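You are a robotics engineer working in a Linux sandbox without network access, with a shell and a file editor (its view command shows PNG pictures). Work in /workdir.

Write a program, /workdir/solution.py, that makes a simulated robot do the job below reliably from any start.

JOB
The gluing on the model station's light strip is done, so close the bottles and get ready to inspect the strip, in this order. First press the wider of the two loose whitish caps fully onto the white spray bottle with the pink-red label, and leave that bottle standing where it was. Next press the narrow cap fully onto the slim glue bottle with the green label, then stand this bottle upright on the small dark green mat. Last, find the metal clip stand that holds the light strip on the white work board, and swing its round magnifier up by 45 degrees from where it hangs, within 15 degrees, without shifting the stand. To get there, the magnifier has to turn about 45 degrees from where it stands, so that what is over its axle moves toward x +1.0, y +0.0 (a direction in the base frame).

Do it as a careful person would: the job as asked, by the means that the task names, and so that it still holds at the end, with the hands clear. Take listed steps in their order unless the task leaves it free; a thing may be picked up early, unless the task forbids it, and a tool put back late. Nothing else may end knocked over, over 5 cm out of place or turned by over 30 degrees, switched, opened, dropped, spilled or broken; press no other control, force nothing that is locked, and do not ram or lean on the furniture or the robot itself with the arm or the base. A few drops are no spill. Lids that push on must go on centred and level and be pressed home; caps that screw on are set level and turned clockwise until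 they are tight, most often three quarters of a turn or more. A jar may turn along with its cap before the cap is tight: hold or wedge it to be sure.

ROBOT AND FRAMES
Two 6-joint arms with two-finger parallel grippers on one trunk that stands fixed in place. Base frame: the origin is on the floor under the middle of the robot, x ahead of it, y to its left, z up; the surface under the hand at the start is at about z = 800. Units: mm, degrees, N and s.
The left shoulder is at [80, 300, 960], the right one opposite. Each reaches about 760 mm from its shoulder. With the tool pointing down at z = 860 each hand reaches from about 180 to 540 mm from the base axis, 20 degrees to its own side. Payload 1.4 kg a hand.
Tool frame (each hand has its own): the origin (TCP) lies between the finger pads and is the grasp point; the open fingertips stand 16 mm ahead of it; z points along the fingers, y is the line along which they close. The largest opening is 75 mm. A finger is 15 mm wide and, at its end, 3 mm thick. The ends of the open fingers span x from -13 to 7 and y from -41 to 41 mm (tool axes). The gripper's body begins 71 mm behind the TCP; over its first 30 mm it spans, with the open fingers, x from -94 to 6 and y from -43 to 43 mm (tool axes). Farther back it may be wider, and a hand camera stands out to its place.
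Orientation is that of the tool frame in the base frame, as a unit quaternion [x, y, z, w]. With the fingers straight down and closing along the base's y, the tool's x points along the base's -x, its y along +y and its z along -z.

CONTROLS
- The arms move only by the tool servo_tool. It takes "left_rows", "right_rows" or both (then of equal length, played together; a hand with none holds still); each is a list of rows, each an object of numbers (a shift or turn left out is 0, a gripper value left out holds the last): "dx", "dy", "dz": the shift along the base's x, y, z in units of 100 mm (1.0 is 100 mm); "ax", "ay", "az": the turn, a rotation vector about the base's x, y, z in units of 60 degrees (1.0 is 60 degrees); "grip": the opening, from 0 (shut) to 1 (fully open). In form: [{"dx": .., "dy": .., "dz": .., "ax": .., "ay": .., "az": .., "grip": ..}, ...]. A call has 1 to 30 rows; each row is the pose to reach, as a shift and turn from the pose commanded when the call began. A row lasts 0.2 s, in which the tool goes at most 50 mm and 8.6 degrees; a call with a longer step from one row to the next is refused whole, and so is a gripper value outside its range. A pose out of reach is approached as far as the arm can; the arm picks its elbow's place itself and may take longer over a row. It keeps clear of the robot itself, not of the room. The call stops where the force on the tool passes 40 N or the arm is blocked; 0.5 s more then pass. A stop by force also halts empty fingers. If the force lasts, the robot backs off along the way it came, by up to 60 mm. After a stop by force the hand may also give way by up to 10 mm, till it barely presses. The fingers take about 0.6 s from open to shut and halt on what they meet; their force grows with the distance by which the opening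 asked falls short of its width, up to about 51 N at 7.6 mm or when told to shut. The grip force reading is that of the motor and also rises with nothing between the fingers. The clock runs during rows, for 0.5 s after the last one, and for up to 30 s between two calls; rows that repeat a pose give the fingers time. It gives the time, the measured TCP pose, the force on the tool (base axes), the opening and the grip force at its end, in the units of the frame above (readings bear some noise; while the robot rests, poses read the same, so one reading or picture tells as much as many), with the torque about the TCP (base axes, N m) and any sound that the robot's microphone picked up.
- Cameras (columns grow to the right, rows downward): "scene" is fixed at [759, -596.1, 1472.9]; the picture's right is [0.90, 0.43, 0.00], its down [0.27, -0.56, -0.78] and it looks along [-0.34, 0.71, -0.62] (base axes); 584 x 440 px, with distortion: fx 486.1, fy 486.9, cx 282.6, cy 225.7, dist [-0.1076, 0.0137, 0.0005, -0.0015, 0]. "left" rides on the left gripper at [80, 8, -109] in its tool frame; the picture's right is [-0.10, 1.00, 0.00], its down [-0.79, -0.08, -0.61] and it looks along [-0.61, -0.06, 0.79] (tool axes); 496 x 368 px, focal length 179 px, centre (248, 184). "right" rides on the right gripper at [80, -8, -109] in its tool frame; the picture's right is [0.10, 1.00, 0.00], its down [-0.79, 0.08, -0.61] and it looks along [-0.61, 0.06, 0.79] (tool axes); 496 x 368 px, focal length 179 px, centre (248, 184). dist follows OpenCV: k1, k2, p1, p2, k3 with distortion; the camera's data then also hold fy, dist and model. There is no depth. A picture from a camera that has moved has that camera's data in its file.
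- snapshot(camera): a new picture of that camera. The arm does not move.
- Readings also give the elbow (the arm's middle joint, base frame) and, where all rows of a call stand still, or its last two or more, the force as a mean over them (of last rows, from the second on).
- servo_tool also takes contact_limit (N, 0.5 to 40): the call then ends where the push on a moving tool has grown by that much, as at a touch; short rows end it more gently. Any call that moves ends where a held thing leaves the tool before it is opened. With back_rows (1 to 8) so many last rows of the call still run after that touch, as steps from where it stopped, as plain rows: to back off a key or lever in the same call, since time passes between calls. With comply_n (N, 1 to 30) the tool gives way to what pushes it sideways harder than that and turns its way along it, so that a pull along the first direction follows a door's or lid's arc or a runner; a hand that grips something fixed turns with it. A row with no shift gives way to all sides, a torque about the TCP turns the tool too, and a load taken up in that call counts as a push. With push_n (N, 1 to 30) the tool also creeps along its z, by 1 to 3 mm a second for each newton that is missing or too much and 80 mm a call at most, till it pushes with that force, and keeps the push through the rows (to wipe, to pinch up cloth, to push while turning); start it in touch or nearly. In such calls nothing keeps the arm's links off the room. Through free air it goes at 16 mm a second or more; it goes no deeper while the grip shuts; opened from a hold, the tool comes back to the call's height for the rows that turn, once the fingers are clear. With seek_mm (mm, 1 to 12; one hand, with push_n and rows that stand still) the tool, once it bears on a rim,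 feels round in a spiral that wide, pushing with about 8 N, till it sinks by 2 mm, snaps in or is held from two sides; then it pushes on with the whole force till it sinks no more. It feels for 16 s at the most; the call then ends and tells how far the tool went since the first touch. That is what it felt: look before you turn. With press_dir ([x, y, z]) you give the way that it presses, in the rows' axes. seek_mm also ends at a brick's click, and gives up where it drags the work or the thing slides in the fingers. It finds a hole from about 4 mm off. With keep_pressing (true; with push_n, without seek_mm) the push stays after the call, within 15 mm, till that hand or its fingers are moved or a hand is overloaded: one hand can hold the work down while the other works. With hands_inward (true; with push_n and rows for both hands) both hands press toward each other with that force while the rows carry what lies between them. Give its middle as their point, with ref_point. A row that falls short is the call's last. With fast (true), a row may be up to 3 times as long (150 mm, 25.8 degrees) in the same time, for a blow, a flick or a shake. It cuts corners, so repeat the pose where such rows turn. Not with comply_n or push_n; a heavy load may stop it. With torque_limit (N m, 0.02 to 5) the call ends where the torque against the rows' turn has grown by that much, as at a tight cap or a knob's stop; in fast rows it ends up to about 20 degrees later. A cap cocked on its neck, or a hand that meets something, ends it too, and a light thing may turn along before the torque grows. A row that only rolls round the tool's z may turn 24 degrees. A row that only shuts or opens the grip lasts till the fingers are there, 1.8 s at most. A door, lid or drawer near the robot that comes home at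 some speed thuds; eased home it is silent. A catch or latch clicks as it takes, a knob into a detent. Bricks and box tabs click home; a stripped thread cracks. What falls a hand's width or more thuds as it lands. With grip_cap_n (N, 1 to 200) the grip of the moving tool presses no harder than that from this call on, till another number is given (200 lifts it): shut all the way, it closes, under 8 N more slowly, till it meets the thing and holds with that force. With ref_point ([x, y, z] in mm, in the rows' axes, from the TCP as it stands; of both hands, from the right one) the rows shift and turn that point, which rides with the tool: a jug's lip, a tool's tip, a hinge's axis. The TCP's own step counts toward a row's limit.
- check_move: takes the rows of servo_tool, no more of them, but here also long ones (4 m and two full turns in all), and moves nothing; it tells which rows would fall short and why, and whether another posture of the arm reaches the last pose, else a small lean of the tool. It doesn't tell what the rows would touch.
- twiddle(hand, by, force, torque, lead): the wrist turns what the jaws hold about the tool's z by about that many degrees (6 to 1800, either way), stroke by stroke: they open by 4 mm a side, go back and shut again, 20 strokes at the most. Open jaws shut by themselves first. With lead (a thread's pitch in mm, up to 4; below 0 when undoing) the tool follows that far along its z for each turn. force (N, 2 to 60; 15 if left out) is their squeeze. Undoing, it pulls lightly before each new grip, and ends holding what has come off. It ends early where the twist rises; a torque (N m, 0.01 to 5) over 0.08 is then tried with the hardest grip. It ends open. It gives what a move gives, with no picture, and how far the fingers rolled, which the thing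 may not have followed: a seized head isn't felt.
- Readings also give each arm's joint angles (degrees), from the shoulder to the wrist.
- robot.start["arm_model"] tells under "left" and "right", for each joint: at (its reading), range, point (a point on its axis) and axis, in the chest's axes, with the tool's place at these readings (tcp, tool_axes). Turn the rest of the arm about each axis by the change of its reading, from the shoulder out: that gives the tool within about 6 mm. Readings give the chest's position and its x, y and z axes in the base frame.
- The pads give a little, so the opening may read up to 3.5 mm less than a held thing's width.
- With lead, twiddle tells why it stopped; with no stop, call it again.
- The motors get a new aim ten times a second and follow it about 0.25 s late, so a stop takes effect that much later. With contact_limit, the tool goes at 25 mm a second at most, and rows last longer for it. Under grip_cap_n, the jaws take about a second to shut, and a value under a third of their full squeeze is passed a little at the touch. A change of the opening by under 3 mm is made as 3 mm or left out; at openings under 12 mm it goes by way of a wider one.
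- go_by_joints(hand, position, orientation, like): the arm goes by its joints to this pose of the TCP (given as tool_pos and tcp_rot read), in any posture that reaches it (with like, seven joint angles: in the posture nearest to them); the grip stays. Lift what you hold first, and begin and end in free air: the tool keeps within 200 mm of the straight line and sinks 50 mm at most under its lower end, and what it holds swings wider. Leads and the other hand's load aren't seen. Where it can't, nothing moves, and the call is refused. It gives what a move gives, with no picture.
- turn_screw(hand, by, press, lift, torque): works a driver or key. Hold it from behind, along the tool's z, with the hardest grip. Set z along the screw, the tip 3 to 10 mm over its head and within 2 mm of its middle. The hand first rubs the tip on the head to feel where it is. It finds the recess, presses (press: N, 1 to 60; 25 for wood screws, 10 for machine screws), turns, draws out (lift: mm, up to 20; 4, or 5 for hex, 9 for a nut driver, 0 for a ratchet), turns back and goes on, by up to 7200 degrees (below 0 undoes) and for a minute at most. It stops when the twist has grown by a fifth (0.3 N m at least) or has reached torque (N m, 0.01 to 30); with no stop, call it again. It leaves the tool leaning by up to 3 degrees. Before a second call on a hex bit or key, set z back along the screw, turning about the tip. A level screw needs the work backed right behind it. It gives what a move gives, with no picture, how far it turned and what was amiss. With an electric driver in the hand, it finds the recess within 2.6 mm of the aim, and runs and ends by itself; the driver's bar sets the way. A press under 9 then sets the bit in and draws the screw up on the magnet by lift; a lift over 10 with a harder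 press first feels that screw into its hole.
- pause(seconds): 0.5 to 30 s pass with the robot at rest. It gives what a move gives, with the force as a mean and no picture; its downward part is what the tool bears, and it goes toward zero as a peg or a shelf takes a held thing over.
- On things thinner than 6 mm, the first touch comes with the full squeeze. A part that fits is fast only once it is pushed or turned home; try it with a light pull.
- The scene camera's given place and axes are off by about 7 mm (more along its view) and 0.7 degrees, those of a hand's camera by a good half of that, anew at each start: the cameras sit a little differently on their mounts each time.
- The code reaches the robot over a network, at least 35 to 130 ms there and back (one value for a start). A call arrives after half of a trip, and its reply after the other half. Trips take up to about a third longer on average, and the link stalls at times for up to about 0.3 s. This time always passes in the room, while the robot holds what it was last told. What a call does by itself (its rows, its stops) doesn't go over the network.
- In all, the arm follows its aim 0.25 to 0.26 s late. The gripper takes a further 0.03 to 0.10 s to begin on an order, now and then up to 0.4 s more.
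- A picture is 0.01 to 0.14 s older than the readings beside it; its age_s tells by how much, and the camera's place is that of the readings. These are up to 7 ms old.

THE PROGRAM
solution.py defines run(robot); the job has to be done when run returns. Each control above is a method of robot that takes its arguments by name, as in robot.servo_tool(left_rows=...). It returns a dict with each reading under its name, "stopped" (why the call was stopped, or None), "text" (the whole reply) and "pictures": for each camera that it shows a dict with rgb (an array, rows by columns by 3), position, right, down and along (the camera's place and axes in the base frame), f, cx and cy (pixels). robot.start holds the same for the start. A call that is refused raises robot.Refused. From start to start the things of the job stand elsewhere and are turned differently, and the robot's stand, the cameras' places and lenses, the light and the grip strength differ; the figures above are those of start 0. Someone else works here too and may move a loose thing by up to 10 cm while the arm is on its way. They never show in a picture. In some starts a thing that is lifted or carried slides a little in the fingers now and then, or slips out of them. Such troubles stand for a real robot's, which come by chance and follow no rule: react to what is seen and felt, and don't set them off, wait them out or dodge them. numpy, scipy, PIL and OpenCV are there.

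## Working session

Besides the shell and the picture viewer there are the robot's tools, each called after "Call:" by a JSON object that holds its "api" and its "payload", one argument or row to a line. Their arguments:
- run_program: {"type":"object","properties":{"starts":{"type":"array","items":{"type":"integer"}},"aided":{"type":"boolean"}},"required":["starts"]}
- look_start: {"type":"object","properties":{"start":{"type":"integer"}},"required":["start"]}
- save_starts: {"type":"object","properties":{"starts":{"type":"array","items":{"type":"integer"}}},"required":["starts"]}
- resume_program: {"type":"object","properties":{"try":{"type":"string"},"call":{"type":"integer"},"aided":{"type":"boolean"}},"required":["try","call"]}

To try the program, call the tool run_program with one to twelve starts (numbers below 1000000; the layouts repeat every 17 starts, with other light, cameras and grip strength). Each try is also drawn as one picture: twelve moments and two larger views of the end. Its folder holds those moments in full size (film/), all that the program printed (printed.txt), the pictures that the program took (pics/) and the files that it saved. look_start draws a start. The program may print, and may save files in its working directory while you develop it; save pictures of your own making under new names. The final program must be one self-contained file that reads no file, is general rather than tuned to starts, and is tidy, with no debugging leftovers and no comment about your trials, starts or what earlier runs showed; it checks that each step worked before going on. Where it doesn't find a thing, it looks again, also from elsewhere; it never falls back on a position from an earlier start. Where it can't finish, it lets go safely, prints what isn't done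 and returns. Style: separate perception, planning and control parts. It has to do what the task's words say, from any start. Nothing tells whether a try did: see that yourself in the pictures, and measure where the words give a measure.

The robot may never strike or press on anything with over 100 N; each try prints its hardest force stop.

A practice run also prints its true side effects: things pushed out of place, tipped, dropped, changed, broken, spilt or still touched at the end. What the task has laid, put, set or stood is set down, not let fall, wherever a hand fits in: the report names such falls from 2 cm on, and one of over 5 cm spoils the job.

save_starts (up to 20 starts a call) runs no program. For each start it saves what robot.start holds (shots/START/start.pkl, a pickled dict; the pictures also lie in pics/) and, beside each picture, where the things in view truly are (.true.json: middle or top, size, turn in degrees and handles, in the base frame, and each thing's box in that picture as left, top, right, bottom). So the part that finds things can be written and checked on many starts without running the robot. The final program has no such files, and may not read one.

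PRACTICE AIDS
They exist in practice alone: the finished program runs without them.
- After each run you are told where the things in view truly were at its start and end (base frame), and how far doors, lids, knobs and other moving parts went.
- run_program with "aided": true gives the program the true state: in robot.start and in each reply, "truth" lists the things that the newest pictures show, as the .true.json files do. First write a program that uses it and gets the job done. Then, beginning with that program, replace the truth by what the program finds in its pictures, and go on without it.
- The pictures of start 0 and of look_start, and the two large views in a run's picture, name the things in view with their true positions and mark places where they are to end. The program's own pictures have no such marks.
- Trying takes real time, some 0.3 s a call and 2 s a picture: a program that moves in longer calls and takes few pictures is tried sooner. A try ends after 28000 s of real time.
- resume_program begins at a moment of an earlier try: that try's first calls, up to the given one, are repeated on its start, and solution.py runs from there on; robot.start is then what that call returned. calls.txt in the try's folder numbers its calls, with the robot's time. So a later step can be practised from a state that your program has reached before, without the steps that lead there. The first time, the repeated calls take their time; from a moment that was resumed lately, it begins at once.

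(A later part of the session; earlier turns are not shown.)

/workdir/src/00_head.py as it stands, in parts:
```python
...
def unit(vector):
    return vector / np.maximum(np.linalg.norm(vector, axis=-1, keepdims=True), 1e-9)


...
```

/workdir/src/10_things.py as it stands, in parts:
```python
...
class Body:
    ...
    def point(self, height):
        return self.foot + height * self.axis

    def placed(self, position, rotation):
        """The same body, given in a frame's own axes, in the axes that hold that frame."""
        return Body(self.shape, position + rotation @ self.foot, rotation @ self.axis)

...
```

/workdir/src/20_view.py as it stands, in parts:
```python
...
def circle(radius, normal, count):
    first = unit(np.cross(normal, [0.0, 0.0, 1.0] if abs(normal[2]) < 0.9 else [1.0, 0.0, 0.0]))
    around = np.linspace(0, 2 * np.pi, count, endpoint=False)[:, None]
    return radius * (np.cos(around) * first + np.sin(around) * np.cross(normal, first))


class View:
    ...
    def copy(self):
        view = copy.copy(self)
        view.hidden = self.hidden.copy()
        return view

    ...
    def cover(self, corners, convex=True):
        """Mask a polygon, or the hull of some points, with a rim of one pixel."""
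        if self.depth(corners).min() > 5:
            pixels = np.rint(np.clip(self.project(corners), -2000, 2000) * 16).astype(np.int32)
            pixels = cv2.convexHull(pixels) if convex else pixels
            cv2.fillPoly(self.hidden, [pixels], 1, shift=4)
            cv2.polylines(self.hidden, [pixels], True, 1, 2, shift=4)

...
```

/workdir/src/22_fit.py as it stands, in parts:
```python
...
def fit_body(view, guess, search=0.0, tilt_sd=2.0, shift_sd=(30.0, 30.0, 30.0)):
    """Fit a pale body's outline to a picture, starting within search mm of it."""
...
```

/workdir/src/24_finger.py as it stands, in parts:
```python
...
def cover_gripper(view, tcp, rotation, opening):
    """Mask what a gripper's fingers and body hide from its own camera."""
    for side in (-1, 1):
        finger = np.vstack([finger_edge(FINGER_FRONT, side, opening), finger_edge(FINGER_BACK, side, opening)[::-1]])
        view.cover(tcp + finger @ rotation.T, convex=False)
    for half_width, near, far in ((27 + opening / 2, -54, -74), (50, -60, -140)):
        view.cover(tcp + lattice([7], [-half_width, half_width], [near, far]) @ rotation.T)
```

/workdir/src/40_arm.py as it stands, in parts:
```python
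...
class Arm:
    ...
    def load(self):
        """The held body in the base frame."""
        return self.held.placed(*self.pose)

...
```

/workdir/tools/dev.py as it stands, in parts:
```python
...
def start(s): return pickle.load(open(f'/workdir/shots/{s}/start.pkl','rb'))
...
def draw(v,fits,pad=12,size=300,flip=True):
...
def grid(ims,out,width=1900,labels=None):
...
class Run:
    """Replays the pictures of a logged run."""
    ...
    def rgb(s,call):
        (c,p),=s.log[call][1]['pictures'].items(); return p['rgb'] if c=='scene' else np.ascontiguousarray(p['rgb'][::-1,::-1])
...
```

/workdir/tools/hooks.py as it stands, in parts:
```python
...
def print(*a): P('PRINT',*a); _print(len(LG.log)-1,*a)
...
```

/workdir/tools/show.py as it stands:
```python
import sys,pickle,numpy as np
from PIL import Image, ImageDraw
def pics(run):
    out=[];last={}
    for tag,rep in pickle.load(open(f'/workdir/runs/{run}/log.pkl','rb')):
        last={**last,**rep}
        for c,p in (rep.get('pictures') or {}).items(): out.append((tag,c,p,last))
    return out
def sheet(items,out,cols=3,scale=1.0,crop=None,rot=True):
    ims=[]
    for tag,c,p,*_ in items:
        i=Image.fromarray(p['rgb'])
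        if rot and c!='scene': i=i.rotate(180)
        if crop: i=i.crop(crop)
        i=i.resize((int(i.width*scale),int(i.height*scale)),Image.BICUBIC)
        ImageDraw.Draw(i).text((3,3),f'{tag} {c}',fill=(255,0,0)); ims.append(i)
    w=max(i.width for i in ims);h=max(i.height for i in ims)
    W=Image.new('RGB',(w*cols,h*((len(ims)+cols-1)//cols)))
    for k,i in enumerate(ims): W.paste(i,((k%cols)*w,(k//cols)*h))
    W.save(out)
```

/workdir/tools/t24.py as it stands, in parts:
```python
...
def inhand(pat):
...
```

```bash
cd /workdir && for d in runs/02[0-3]*; do grep -B4 'LOWER wide cap .* False' $d/trace.txt | grep -E 'ALIGN|slide|LOWER' | sed -E 's/  */ /g; s/\[ /[/g' | cut -c1-150 | sed "s|^|${d:5} |" ; done | tail -60; python - <<'E'
import pickle,numpy as np
S=pickle.load(open('/workdir/shots/0/start.pkl','rb')); m=S['arm_model']['left']
for k in('at','range','point','axis'): print(k,np.round(m[k],1).tolist())
E
```

```text
023_start27 160 ALIGN wide cap est-true [-7. -1.8 4.6] est [1.9 0.4 7.1] held [6.7 0. 23.1]
023_start27 161 slide right miss [3.8 3. 5.3] wide cap [429.4 75.8 925.8] w 19.40 ([426.0, 73.0, 936.0], 1)
023_start27 162 slide right miss [5.5 7.2 9.9] wide cap [431.4 80.4 926.4] w 19.40 ([428.0, 76.0, 936.0], 2)
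023_start27 162 LOWER wide cap 2.50 False
023_start27 168 ALIGN wide cap est-true [-8. -1.3 5. ] est [-6. -0. 5.5] held [6.8 0. 23.2]
023_start27 169 slide right miss [0.8 0.8 4.7] wide cap [422. 69.5 925.5] w 19.40 ([419.0, 65.0, 935.0], 0)
023_start27 170 slide right miss [4.8 4.8 9.3] wide cap [426.4 73.9 926.1] w 19.40 ([423.0, 69.0, 936.0], 2)
023_start27 170 LOWER wide cap -5.00 False
023_start27 178 ALIGN wide cap est-true [-6.4 -1.2 4.2] est [6.1 -0. 2.7] held [6.8 0. 23.2]
023_start27 179 slide right miss [1.5 2.3 3.9] wide cap [427.3 76.4 925.7] w 19.40 ([426.0, 72.0, 935.0], 1)
023_start27 180 slide right miss [6.1 4.7 7.6] wide cap [432.2 79.2 925.4] w 19.40 ([429.0, 76.0, 936.0], 2)
023_start27 180 LOWER wide cap 5.00 False
023_start27 222 ALIGN wide cap est-true [-6. -1.4 4.9] est [0.2 0.8 6.4] held [9.5 0. 25. ]
023_start27 223 slide right miss [2.2 1.7 5.3] wide cap [424.7 71. 926.2] w 19.20 ([423.0, 69.0, 937.0], 7)
023_start27 224 slide right miss [3.5 5.8 9.4] wide cap [426.3 75.4 926.2] w 19.20 ([425.0, 72.0, 937.0], 8)
023_start27 224 LOWER wide cap 0.00 False
023_start27 230 ALIGN wide cap est-true [-7.7 -1.4 5.3] est [-0.7 -0.2 4.8] held [9.4 0. 24.9]
023_start27 231 slide right miss [3.8 3.8 5.8] wide cap [426.8 76.4 927.1] w 19.20 ([425.0, 71.0, 937.0], 7)
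023_start27 231 LOWER wide cap 0.00 False
023_start27 235 ALIGN wide cap est-true [-7.6 -0.6 4.7] est [-3. -0. 4.3] held [9.5 0. 24.9]
023_start27 236 slide right miss [1.9 1.7 5.4] wide cap [423.2 72.1 927.1] w 19.20 ([422.0, 67.0, 937.0], 7)
023_start27 237 slide right miss [6.2 6.9 10.2] wide cap [428.1 77.9 927.9] w 19.20 ([427.0, 73.0, 938.0], 9)
023_start27 237 LOWER wide cap -2.50 False
023_start27 241 ALIGN wide cap est-true [-6.6 -0.8 4.5] est [1.9 0.4 5. ] held [9.5 0. 25. ]
023_start27 242 slide right miss [2.3 2. 5.8] wide cap [428. 73.2 926.6] w 19.20 ([425.0, 70.0, 937.0], 7)
023_start27 242 LOWER wide cap 2.50 False
023_start27 254 ALIGN wide cap est-true [-8.8 -1. 5.6] est [-4.2 -1.1 5.2] held [9.5 0. 25. ]
023_start27 255 slide right miss [3.7 3.1 6.5] wide cap [423.8 73.7 927.5] w 19.20 ([422.0, 68.0, 937.0], 7)
023_start27 255 LOWER wide cap -5.00 False
023_start27 269 ALIGN wide cap est-true [-7. -0.9 5.9] est [5.7 -1.3 5.5] held [9.5 0. 24.9]
023_start27 270 slide right miss [3.1 1.9 6.2] wide cap [426.9 76.3 926.2] w 19.20 ([428.0, 73.0, 937.0], 8)
023_start27 270 LOWER wide cap 5.00 False
023_start27 314 ALIGN wide cap est-true [-6.6 -1.1 3.2] est [1.1 0.4 3.7] held [5.4 0. 21.9]
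023_start27 315 slide right miss [2.8 1.4 4. ] wide cap [422.7 70.5 925. ] w 19.40 ([423.0, 69.0, 935.0], 1)
023_start27 316 slide right miss [6.1 6.1 8. ] wide cap [426.4 75.4 925.1] w 19.40 ([427.0, 73.0, 936.0], 2)
023_start27 316 LOWER wide cap 0.00 False
023_start27 320 ALIGN wide cap est-true [-6.5 -1.1 4.7] est [1. -0.6 7.2] held [5.3 0. 21.9]
023_start27 321 slide right miss [3. 1.9 4.8] wide cap [424.4 71.5 925.6] w 19.40 ([424.0, 69.0, 935.0], 0)
023_start27 322 slide right miss [2.5 3.3 8.4] wide cap [424.2 73.1 925.2] w 19.40 ([424.0, 70.0, 936.0], 1)
023_start27 322 LOWER wide cap 0.00 False
023_start27 330 ALIGN wide cap est-true [-7.2 -0.8 4.7] est [-3. -0.4 3.3] held [5.3 0. 21.9]
023_start27 331 slide right miss [1.9 2.3 4.1] wide cap [423. 69.3 925.5] w 19.40 ([422.0, 67.0, 935.0], 0)
023_start27 332 slide right miss [4.3 4.4 7.9] wide cap [425.8 71.8 925.3] w 19.40 ([424.0, 70.0, 936.0], 2)
023_start27 332 LOWER wide cap -2.50 False
023_start27 338 ALIGN wide cap est-true [-7.4 -1.1 4.7] est [2.7 -0.5 6.2] held [5.3 0. 21.9]
023_start27 339 slide right miss [2.8 2.4 4.9] wide cap [426.2 75.1 925.3] w 19.40 ([426.0, 71.0, 935.0], 0)
023_start27 340 slide right miss [7.2 7.3 9.3] wide cap [431.1 80.5 925.8] w 19.40 ([431.0, 76.0, 936.0], 2)
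023_start27 340 LOWER wide cap 2.50 False
023_start27 348 ALIGN wide cap est-true [-7.3 -1. 4.4] est [-5.2 -0.5 2.9] held [5.4 0. 21.9]
023_start27 349 slide right miss [2.1 3.1 4. ] wide cap [420.6 70.6 925.5] w 19.40 ([421.0, 66.0, 935.0], 0)
023_start27 350 slide right miss [6.1 3.5 7.8] wide cap [425. 71.2 925.3] w 19.40 ([424.0, 68.0, 936.0], 2)
023_start27 350 LOWER wide cap -5.00 False
023_start27 354 ALIGN wide cap est-true [-6.6 -0.7 5.5] est [5.1 0.7 8. ] held [5.3 0. 21.9]
023_start27 355 slide right miss [3.5 2.5 5.1] wide cap [429.5 77.1 925.4] w 19.40 ([428.0, 75.0, 936.0], 0)
023_start27 356 slide right miss [4.5 5.6 9.7] wide cap [430.9 80.6 926. ] w 19.40 ([430.0, 77.0, 936.0], 2)
023_start27 356 LOWER wide cap 5.00 False
023_start33 38 ALIGN wide cap est-true [-2.4 -0.3 1.8] est [0.9 0.7 6.3] held [7.9 0. 22.4]
023_start33 39 slide right miss [1. 0.4 2. ] wide cap [487. -101. 920.9] w 20.50 ([481.0, -100.0, 936.0], 2)
023_start33 40 slide right miss [5.7 2.7 6.3] wide cap [492.3 -98.4 921.2] w 20.50 ([486.0, -98.0, 937.0], 3)
023_start33 40 LOWER wide cap 0.00 False
at [0.3, 26.7, 0.0, 93.2, 60.1, 90.0, -0.4]
range [[-148.0, 173.0], [-88.0, 118.0], [0.0, 0.0], [2.0, 175.0], [-88.0, 88.0], [2.0, 178.0], [-118.0, 118.0]]
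point [[60.0, 300.0, -40.9], [80.0, 299.9, 0.0], [80.0, 299.9, 0.0], [198.7, 299.3, 235.8], [440.9, 298.0, 165.6], [480.4, 297.8, 91.6], [440.8, 298.0, 56.3]]
axis [[0.0, 0.0, -1.0], [0.0, 1.0, 0.0], [0.0, 0.0, 0.0], [0.0, 1.0, 0.0], [0.0, 1.0, 0.0], [1.0, -0.0, -0.0], [0.0, -0.0, 1.0]]
```

```bash
cd /workdir && for d in runs/02[0-3]*; do [ $d = runs/023_start27 ] && continue; awk -v n=${d:5} '/ALIGN/{a=$0} /push/{p=$0; if(!f){f=$0}} /PRESS/{gsub(/ +/," ",a); gsub(/ +/," ",f); split(f,x,"w"); print n, $0, "|", substr(a,index(a,"est-true"),28), "|", x[1]; f=""}' $d/trace.txt | cut -c1-150; done | grep -v 'narrow cap True' 
```

```text
023_start19 65 PRESS wide cap False [] | est-true [-4.3 -0.7 3. ] est | 64 push 2.00 at [-1.4 0. 9.2] 
023_start19 79 PRESS wide cap True ['snap'] | est-true [-4.3 -0.7 3. ] est | 68 push 2.00 at [-4.8 0.6 4.6] 
023_start20 56 PRESS wide cap True ['snap'] | est-true [-0.8 0.3 2.1] est  | 46 push 2.00 at [-2.6 0.5 3.5] 
023_start23 60 PRESS wide cap False [] | est-true [-1.1 -0.4 1.4] est | 56 push 2.00 at [-0.2 -0.8 6.7] 
023_start23 73 PRESS wide cap True ['snap'] | est-true [-1.1 -0.4 1.4] est | 63 push 2.00 at [-5.8 1.2 3.5] 
023_start24 47 PRESS wide cap False [] | est-true [ 5.3 -0.2 -0.8] es | 43 push 2.00 at [-0.1 0.3 6. ] 
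023_start24 54 PRESS wide cap False [] | est-true [ 5.3 -0.2 -0.8] es | 50 push 2.00 at [-1.2 0. 6.5] 
023_start24 61 PRESS wide cap False [] | est-true [ 5.3 -0.2 -0.8] es | 57 push 2.00 at [-0.5 1.2 6.6] 
023_start24 68 PRESS wide cap False [] | est-true [ 5.3 -0.2 -0.8] es | 64 push 2.00 at [ 1.4 -0.3 6.3] 
023_start24 89 PRESS wide cap True ['snap'] | est-true [ 4.7 0.1 -1.2] est | 78 push 2.00 at [-0.5 0.3 5.8] 
023_start26 54 PRESS wide cap True ['snap'] | est-true [-1.1 -0.3 2. ] est | 44 push 2.00 at [ 1.5 -0.5 7.7] 
023_start29 63 PRESS wide cap True ['snap'] | est-true [-1.2 -0.4 1.8] est | 52 push 2.00 at [-2.4 -0.2 3.1] 
023_start30 49 PRESS wide cap True ['snap'] | est-true [-1.3 -0.8 1.3] est | 44 push 2.00 at [-1. -1. 6.3] 
023_start31 57 PRESS wide cap True ['snap'] | est-true [-0.2 0.1 1.6] est  | 44 push 2.00 at [-2.4 -0.9 3.6] 
023_start32 64 PRESS wide cap True ['snap'] | est-true [-0.4 0.1 1.2] est  | 48 push 2.00 at [-4.2 0.2 3.5] 
023_start33 54 PRESS wide cap False [] | est-true [-2.2 0.3 2.4] est  | 50 push 2.00 at [-1.6 -0.2 7.5] 
023_start33 61 PRESS wide cap False [] | est-true [-2.2 0.3 2.4] est  | 57 push 2.00 at [-0.4 -0.2 8. ] 
023_start33 69 PRESS wide cap True ['snap'] | est-true [-2.2 0.3 2.4] est  | 64 push 2.00 at [0. 0.3 7.6] 
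023_start35 62 PRESS wide cap True ['snap'] | est-true [-0.2 0.4 0.7] est  | 46 push 2.00 at [-1.2 1.5 1.9] 
```

```bash
cd /workdir/tools && cat > t28.py <<'E'
from t24 import *
ims=[];lab=[]
for name,m,v,b,n in inhand('023'):
    if b.name!='glue bottle': continue
    cover_gripper(v,np.zeros(3),np.eye(3),m['opening'])
    f=fit_body(v,b,search=10,tilt_sd=np.array([0.5,8,0.5]),shift_sd=(15,0.3,15))
    w=v.copy(); w.cover(np.vstack([b.point(h)+circle(28,b.axis,12) for h in (60,130)]))
    g=fit_body(w,b,search=10,tilt_sd=np.array([0.5,8,0.5]),shift_sd=(15,0.3,15))
    fw=np.cross(b.axis,[0,1,0]); t=m['T'].get('instant glue bottle',{})
    print(name[-2:],n,'held',b.foot,'true tilt',t.get('tilt'),'est tilt %.0f'%b.placed(*m['pose']).tilt,*['[%.1f %.1f t%.1f q%.2f]'%((x.middle-b.middle)@fw,(x.middle-b.middle)@b.axis,np.degrees(np.cross(b.axis,x.axis)[1]),x.quality) for x in(f,g)])
    ims.append(draw(v,[f],pad=25,size=260)); lab.append(name[-2:]+' %d'%n)
grid(ims,'/workdir/view/a.png',1600,lab)
E
python t28.py
```

```text
19 1 held [24.27 -0.   36.46] true tilt 1 est tilt 1 [-4.1 -1.8 t8.3 q0.45] [-4.3 -4.6 t-3.2 q0.56]
19 2 held [24.27 -0.   36.46] true tilt 0 est tilt 0 [16.6 -11.4 t-33.7 q0.29] [-2.8 -2.1 t3.3 q0.61]
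24 1 held [29.6   0.   35.92] true tilt 1 est tilt 1 [-5.0 -0.9 t7.0 q0.40] [-9.5 -4.2 t4.1 q0.50]
24 2 held [29.6   0.   35.92] true tilt 0 est tilt 0 [-4.6 -0.7 t8.4 q0.43] [-24.4 -11.8 t5.4 q0.39]
26 1 held [30.16  0.   36.23] true tilt 1 est tilt 1 [-7.0 -4.3 t-3.5 q0.47] [-11.1 -4.7 t2.3 q0.61]
26 2 held [30.16  0.   36.23] true tilt 2 est tilt 0 [4.9 -4.1 t-21.3 q0.24] [-6.0 -1.4 t5.8 q0.57]
29 1 held [28.62 -0.   35.8 ] true tilt 0 est tilt 0 [-2.0 -2.1 t-4.0 q0.47] [-4.2 -4.4 t-6.5 q0.59]
29 2 held [28.62 -0.   35.8 ] true tilt 0 est tilt 0 [-8.3 -3.0 t6.8 q0.51] [-4.7 -1.9 t3.9 q0.61]
30 1 held [30.66 -0.   36.54] true tilt 1 est tilt 1 [-1.5 -0.3 t0.5 q0.49] [-6.1 -2.1 t3.1 q0.65]
30 2 held [30.66 -0.   36.54] true tilt 1 est tilt 0 [0.9 0.9 t0.8 q0.54] [-1.5 0.7 t4.7 q0.66]
31 1 held [30.5   0.   36.34] true tilt 1 est tilt 1 [-5.9 -1.0 t11.3 q0.48] [-7.4 -5.3 t-4.3 q0.67]
31 2 held [30.5   0.   36.34] true tilt 0 est tilt 0 [-6.4 -2.2 t5.6 q0.49] [-4.5 -1.7 t3.1 q0.59]
32 1 held [32.91  0.   37.12] true tilt 1 est tilt 1 [10.6 6.4 t0.4 q0.50] [10.8 6.5 t0.3 q0.61]
32 2 held [32.91  0.   37.12] true tilt 1 est tilt 0 [19.2 -0.1 t-23.3 q0.30] [19.3 10.8 t-1.9 q0.52]
35 1 held [29.29 -0.   35.44] true tilt 1 est tilt 1 [-8.4 -6.1 t-5.6 q0.42] [-12.1 -6.7 t-2.0 q0.55]
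35 2 held [29.29 -0.   35.44] true tilt 1 est tilt 0 [-10.1 -4.1 t4.8 q0.42] [-5.0 -2.3 t1.6 q0.58]
```

View /workdir/view/a.png

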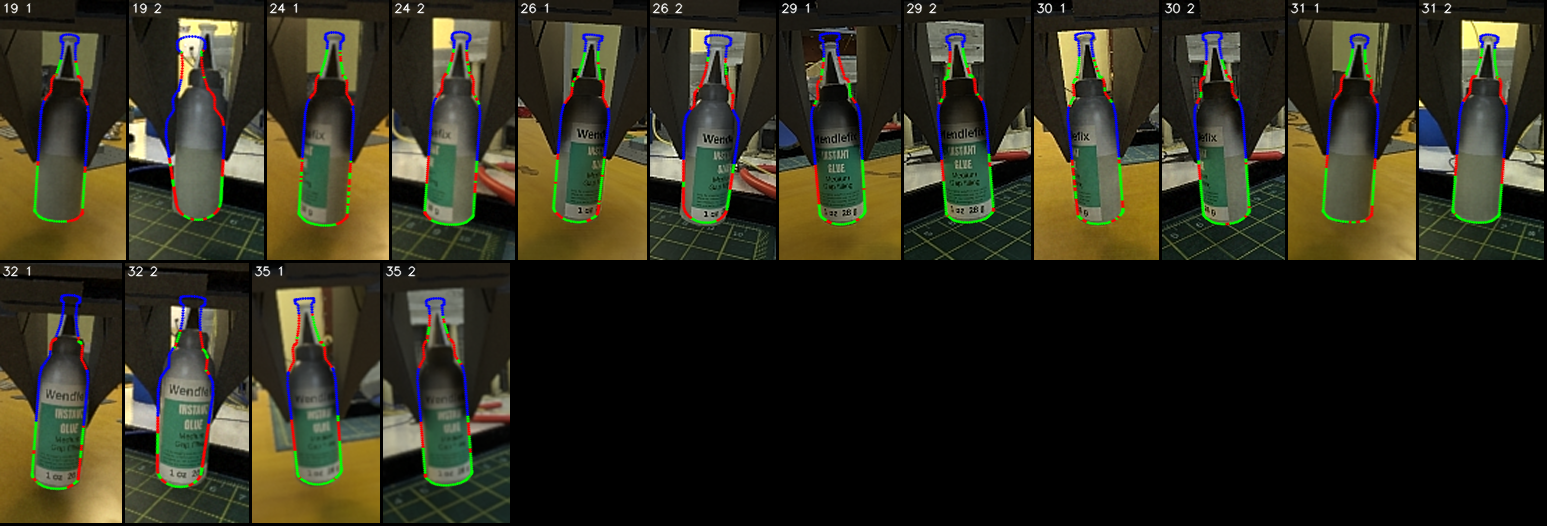

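```bash
cd /workdir/tools && cat t23.py; python t23.py 023_start24 2>&1 | head -60; cat ../runs/023_start24/calls.txt | sed -n 28,44p | cut -c1-160
```

```text
import sys; sys.path.insert(0,'/workdir/tools')
from dev import *
for d in sorted(glob.glob(f'/workdir/runs/{sys.argv[1]}*')):
    r=Run(os.path.basename(d)); last=None; s=''
    for m in r.views:
        h=m.get('held')
        if not h: last=None; continue
        t=m['T'].get(NAMES[h['name']]); pos,rot=m['pose']; rel=(np.array(t['centre'])-pos)@rot
        if last is None: s+=f" | {h['name'][:6]}@{m['call']} t{t.get('tilt')}"
        elif abs(t.get('tilt')-last[1])>2 or length((rel-last[0])*[1,0,1])>4.5: s+=f" [{m['call']}: d{(rel-last[0]).round(0)} t{t.get('tilt')}]"
        last=(rel,t.get('tilt'))
    print(r.name,s[:400])
023_start24  | wide c@31 t1 [33: d[ 4.  2. -4.] t12] | narrow@108 t1 | glue b@147 t1
28 53.2 s snapshot
29 55.7 s servo_tool
30 57.2 s servo_tool
31 57.3 s snapshot
32 62.6 s servo_tool
33 62.7 s snapshot
34 63.8 s servo_tool
35 63.8 s snapshot
36 65.4 s servo_tool
37 65.5 s snapshot
38 67.1 s servo_tool
39 68.2 s servo_tool
40 69.4 s servo_tool
41 70.7 s servo_tool
42 71.9 s servo_tool
43 73.4 s servo_tool
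44 75.0 s servo_tool
```

```bash
cd /workdir/tools && cat > t29.py <<'E'
from dev import *
r=Run('023_start24'); ims=[]
for c in (28,31,33,35,37):
    im=r.rgb(c); ims.append(cv2.resize(im[130:230,205:315],None,fx=3,fy=3,interpolation=cv2.INTER_CUBIC))
    m=next(x for x in r.views if x['call']==c); t=m['T']['spray cap']; print(c,m['opening'],t['centre'],t['tilt'],t['foot_top_z'],((np.array(t['centre'])-m['pose'][0])@m['pose'][1]).round(1))
grid(ims,'/workdir/view/a.png',1700)
print({k:v for k,v in r.log[32][1].items() if k in('text',)}['text'][:900])
E
python t29.py
```

```text
28 44.0 [500.0, -110.0, 814.0] 0 [800.0, 828.0] [ 2.2 -8.4  8.6]
31 20.7 [498.0, -109.0, 826.0] 1 [812.0, 840.0] [ 3.3 -9.7  9.2]
33 19.2 [492.0, 80.0, 956.0] 12 [940.0, 973.0] [ 7.7 -8.   5.3]
35 19.2 [501.0, 78.0, 954.0] 12 [938.0, 971.0] [ 9.4 -8.6  5.5]
37 19.2 [501.0, 80.0, 945.0] 12 [929.0, 962.0] [10.1 -8.   4.8]
time: 62.6
left_tool_pos: [493.5, 85.5, 962.7]
left_tcp_rot: [0.198, 0.949, -0.06, 0.239]
left_wrist_force: [-5.8, 2.3, -2.4]
left_torque: [0.04, -0.06, 0.02]
left_gripper_width: 19.2
left_finger_force: 19.6
left_joint angles: [26.1, 30.8, 0.0, 71.1, 49.5, 90.0, 2.4]
left_elbow: [199.0, 232.2, 1187.0]
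right_tool_pos: [310.3, -398.6, 998.3]
right_tcp_rot: [0.169, 0.97, -0.029, 0.169]
right_wrist_force: [-2.0, 2.1, -2.4]
right_torque: [-0.01, -0.06, 0.0]
right_gripper_width: 75.0
right_finger_force: 0.1
right_joint angles: [-21.6, -9.3, 0.0, 108.7, 60.8, 89.3, -1.7]
right_elbow: [39.0, -292.1, 1221.0]
left joints allow a turn about the tool's z of: [120.0, -120.0]
chest position: [-0.1, 0.0, 960.0]
chest axes: [[1.0, 0.0, 0.0], [0.0, 1.0, 0.0], [0.0, 0.0, 1.0]]
```

View /workdir/view/a.png

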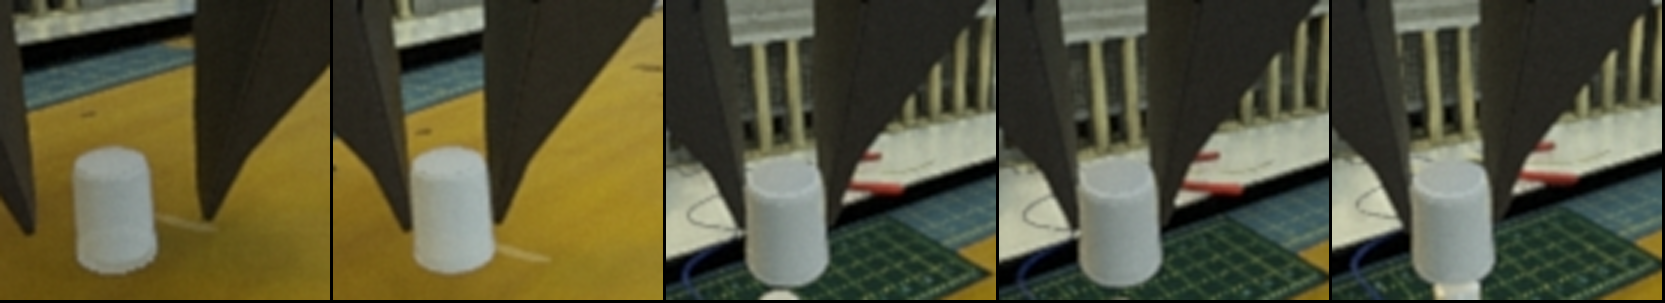

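```bash
cd /workdir/tools && cat > t30.py <<'E'
from t24 import *
for kind in ('wide cap','narrow cap'):
  for name,m,v,b,n in inhand(sys.argv[1]):
    if b.name!=kind or n>4: continue
    cover_gripper(v,np.zeros(3),np.eye(3),m['opening'])
    f=fit_body(v,b,tilt_sd=np.array([0.5,8,0.5]),shift_sd=(4,0.3,4))
    if n==1: print('\n',name[-2:],end=' '); ref=f
    s=unit((b.middle-v.position)*[1,0,1]); c=np.cross(s,[0,1,0]); d=f.middle-b.middle
    print('[w%.1f %4.1f %4.1f t%3.0f q%.2f]'%(m['opening'],d@s,d@c,np.degrees(np.cross(b.axis,f.axis)[1]),f.quality),end=' ')
E
python t30.py 023
```

```text
 19 [w20.5  0.5 -0.0 t -1 q0.91] [w20.5  0.6 -0.1 t  1 q0.80] [w20.5  0.4 -0.0 t  0 q0.80] [w20.5  0.0 -0.1 t -1 q0.65] 
 20 [w20.6 -0.4  0.0 t -1 q0.91] [w20.6 -0.4 -0.0 t -1 q0.83] [w20.6 -0.4 -0.0 t -1 q0.85] [w20.6 -0.6 -0.0 t -2 q0.79] 
 23 [w20.5 -0.4 -0.0 t -6 q0.77] [w20.5 -0.4  0.0 t -1 q0.85] [w20.5 -0.4 -0.0 t -0 q0.87] [w20.5 -0.7  0.1 t -1 q0.72] 
 24 [w20.7  0.1 -0.0 t  0 q0.93] [w19.2 -4.3 -2.6 t -7 q0.70] [w19.2 -4.9 -2.7 t -9 q0.78] [w19.2 -8.7 -1.5 t-11 q0.57] 
 26 [w19.6 -0.9 -0.0 t -1 q0.93] [w19.6 -2.6 -0.3 t -2 q0.78] [w19.6 -2.7 -0.3 t -2 q0.75] [w19.6 -3.3 -0.4 t -5 q0.70] 
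 27 [w19.4 -0.4 -0.0 t -1 q0.91] [w19.4 -0.5  0.1 t  1 q0.75] [w19.4 -0.4  0.1 t  2 q0.69] [w19.4 -0.4 -0.0 t  0 q0.61] 
 27 [w19.7 -1.1 -0.0 t -1 q0.97] [w19.4 -0.8 -1.5 t -0 q0.75] [w19.4 -0.6 -1.6 t -1 q0.77] [w19.4 -1.0 -1.6 t -2 q0.61] 
 27 [w19.4 -0.5  0.0 t -1 q0.92] [w19.2  0.6 -2.7 t -5 q0.72] [w19.2  0.3 -2.6 t -6 q0.73] [w19.2  0.0 -2.7 t -7 q0.58] 
 27 [w19.4 -0.5  0.0 t -1 q0.95] [w19.4  0.1  0.0 t -1 q0.78] [w19.4 -0.3  0.2 t  0 q0.78] [w19.4 -0.7  0.0 t -0 q0.63] 
 29 [w20.8  1.7 -0.0 t  2 q0.92] [w20.8  0.0 -0.1 t  4 q0.64] [w20.8  1.3 -0.1 t  3 q0.68] [w20.8  0.8  0.1 t  6 q0.65] 
 30 [w19.7 -0.2 -0.0 t -0 q0.94] [w19.7 -0.9  0.0 t  1 q0.85] [w19.7 -1.0  0.1 t  1 q0.80] [w19.7  0.3 -0.1 t  2 q0.67] 
 31 [w19.5 -0.7  0.0 t  2 q0.92] [w19.5 -1.1 -0.0 t  2 q0.73] [w19.5 -1.5  0.1 t  2 q0.68] [w19.5 -0.8  0.0 t  3 q0.66] 
 32 [w19.9  0.1  0.0 t  0 q0.93] [w19.9 -0.2 -0.0 t  2 q0.73] [w19.9 -0.2 -0.0 t -1 q0.69] [w19.9  0.1 -0.1 t -2 q0.58] 
 33 [w20.5 -0.1 -0.0 t -1 q0.95] [w20.5  0.2 -0.1 t -2 q0.76] [w20.5  0.6 -0.1 t -2 q0.82] [w20.5  0.6  0.1 t  2 q0.79] 
 35 [w19.6  0.1 -0.0 t -0 q0.90] [w19.6 -1.3 -0.0 t  3 q0.80] [w19.6 -1.1 -0.0 t  4 q0.79] [w19.6 -1.6 -0.3 t -4 q0.67] 
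 19 [w9.0  3.9 -0.0 t -1 q0.90] [w9.0  4.1  0.0 t  3 q0.84] [w9.0  4.1  0.0 t -1 q0.89] [w9.0  4.2  0.1 t -1 q0.88] 
 20 [w9.2  0.5 -0.0 t -1 q0.88] [w9.2  0.2 -0.0 t -2 q0.73] [w9.2 -0.2 -0.0 t -1 q0.82] [w9.2 -0.1 -0.0 t -0 q0.83] 
 23 [w9.0  0.7 -0.0 t -1 q0.92] [w9.0  3.3  0.2 t -1 q0.25] [w9.0 -0.3 -0.1 t -1 q0.75] [w9.0  0.3  0.1 t  2 q0.76] 
 24 [w9.2  0.3 -0.0 t -2 q0.85] [w9.2  1.3  0.1 t  0 q0.71] [w9.2  0.4 -0.1 t -2 q0.79] [w9.2 -0.0  0.1 t -0 q0.87] 
 26 [w9.2  0.6 -0.0 t -0 q0.84] [w9.2  0.3  0.0 t -1 q0.78] [w9.2  0.6 -0.0 t -1 q0.87] [w9.2 -0.4  0.0 t -2 q0.80] 
 29 [w8.9  0.6 -0.0 t  0 q0.86] [w8.9 -0.1  0.0 t -0 q0.69] [w8.9  0.3  0.1 t -1 q0.91] [w8.9  0.1  0.1 t -1 q0.90] 
 30 [w10.0  1.2 -0.0 t -0 q0.88] [w10.0  1.4  0.0 t -2 q0.74] [w10.0  1.3 -0.0 t -0 q0.70] [w10.0 -0.1 -0.1 t -6 q0.59] 
 31 [w9.6  0.7 -0.0 t -0 q0.76] [w9.6  0.7 -0.0 t -0 q0.76] [w9.6  0.6  0.1 t  1 q0.88] [w9.6  1.2  0.0 t  1 q0.87] 
 32 [w9.8  1.6  0.0 t  3 q0.76] [w9.8 -1.4  0.4 t  5 q0.62] [w9.8 -2.2  0.5 t  3 q0.63] [w9.8 -0.1  0.3 t  3 q0.65] 
 33 [w9.1  0.4 -0.0 t -2 q0.89] [w9.1 -2.5  0.3 t  1 q0.60] [w9.1  0.2  0.1 t -4 q0.78] [w9.1  1.3  0.0 t -0 q0.74] 
 35 [w9.8 -1.0 -0.1 t -3 q0.91] [w9.8 -4.9  0.4 t  3 q0.50] [w9.8  1.0 -0.1 t -3 q0.73] [w9.8 -0.8  0.3 t -0 q0.81] 
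```

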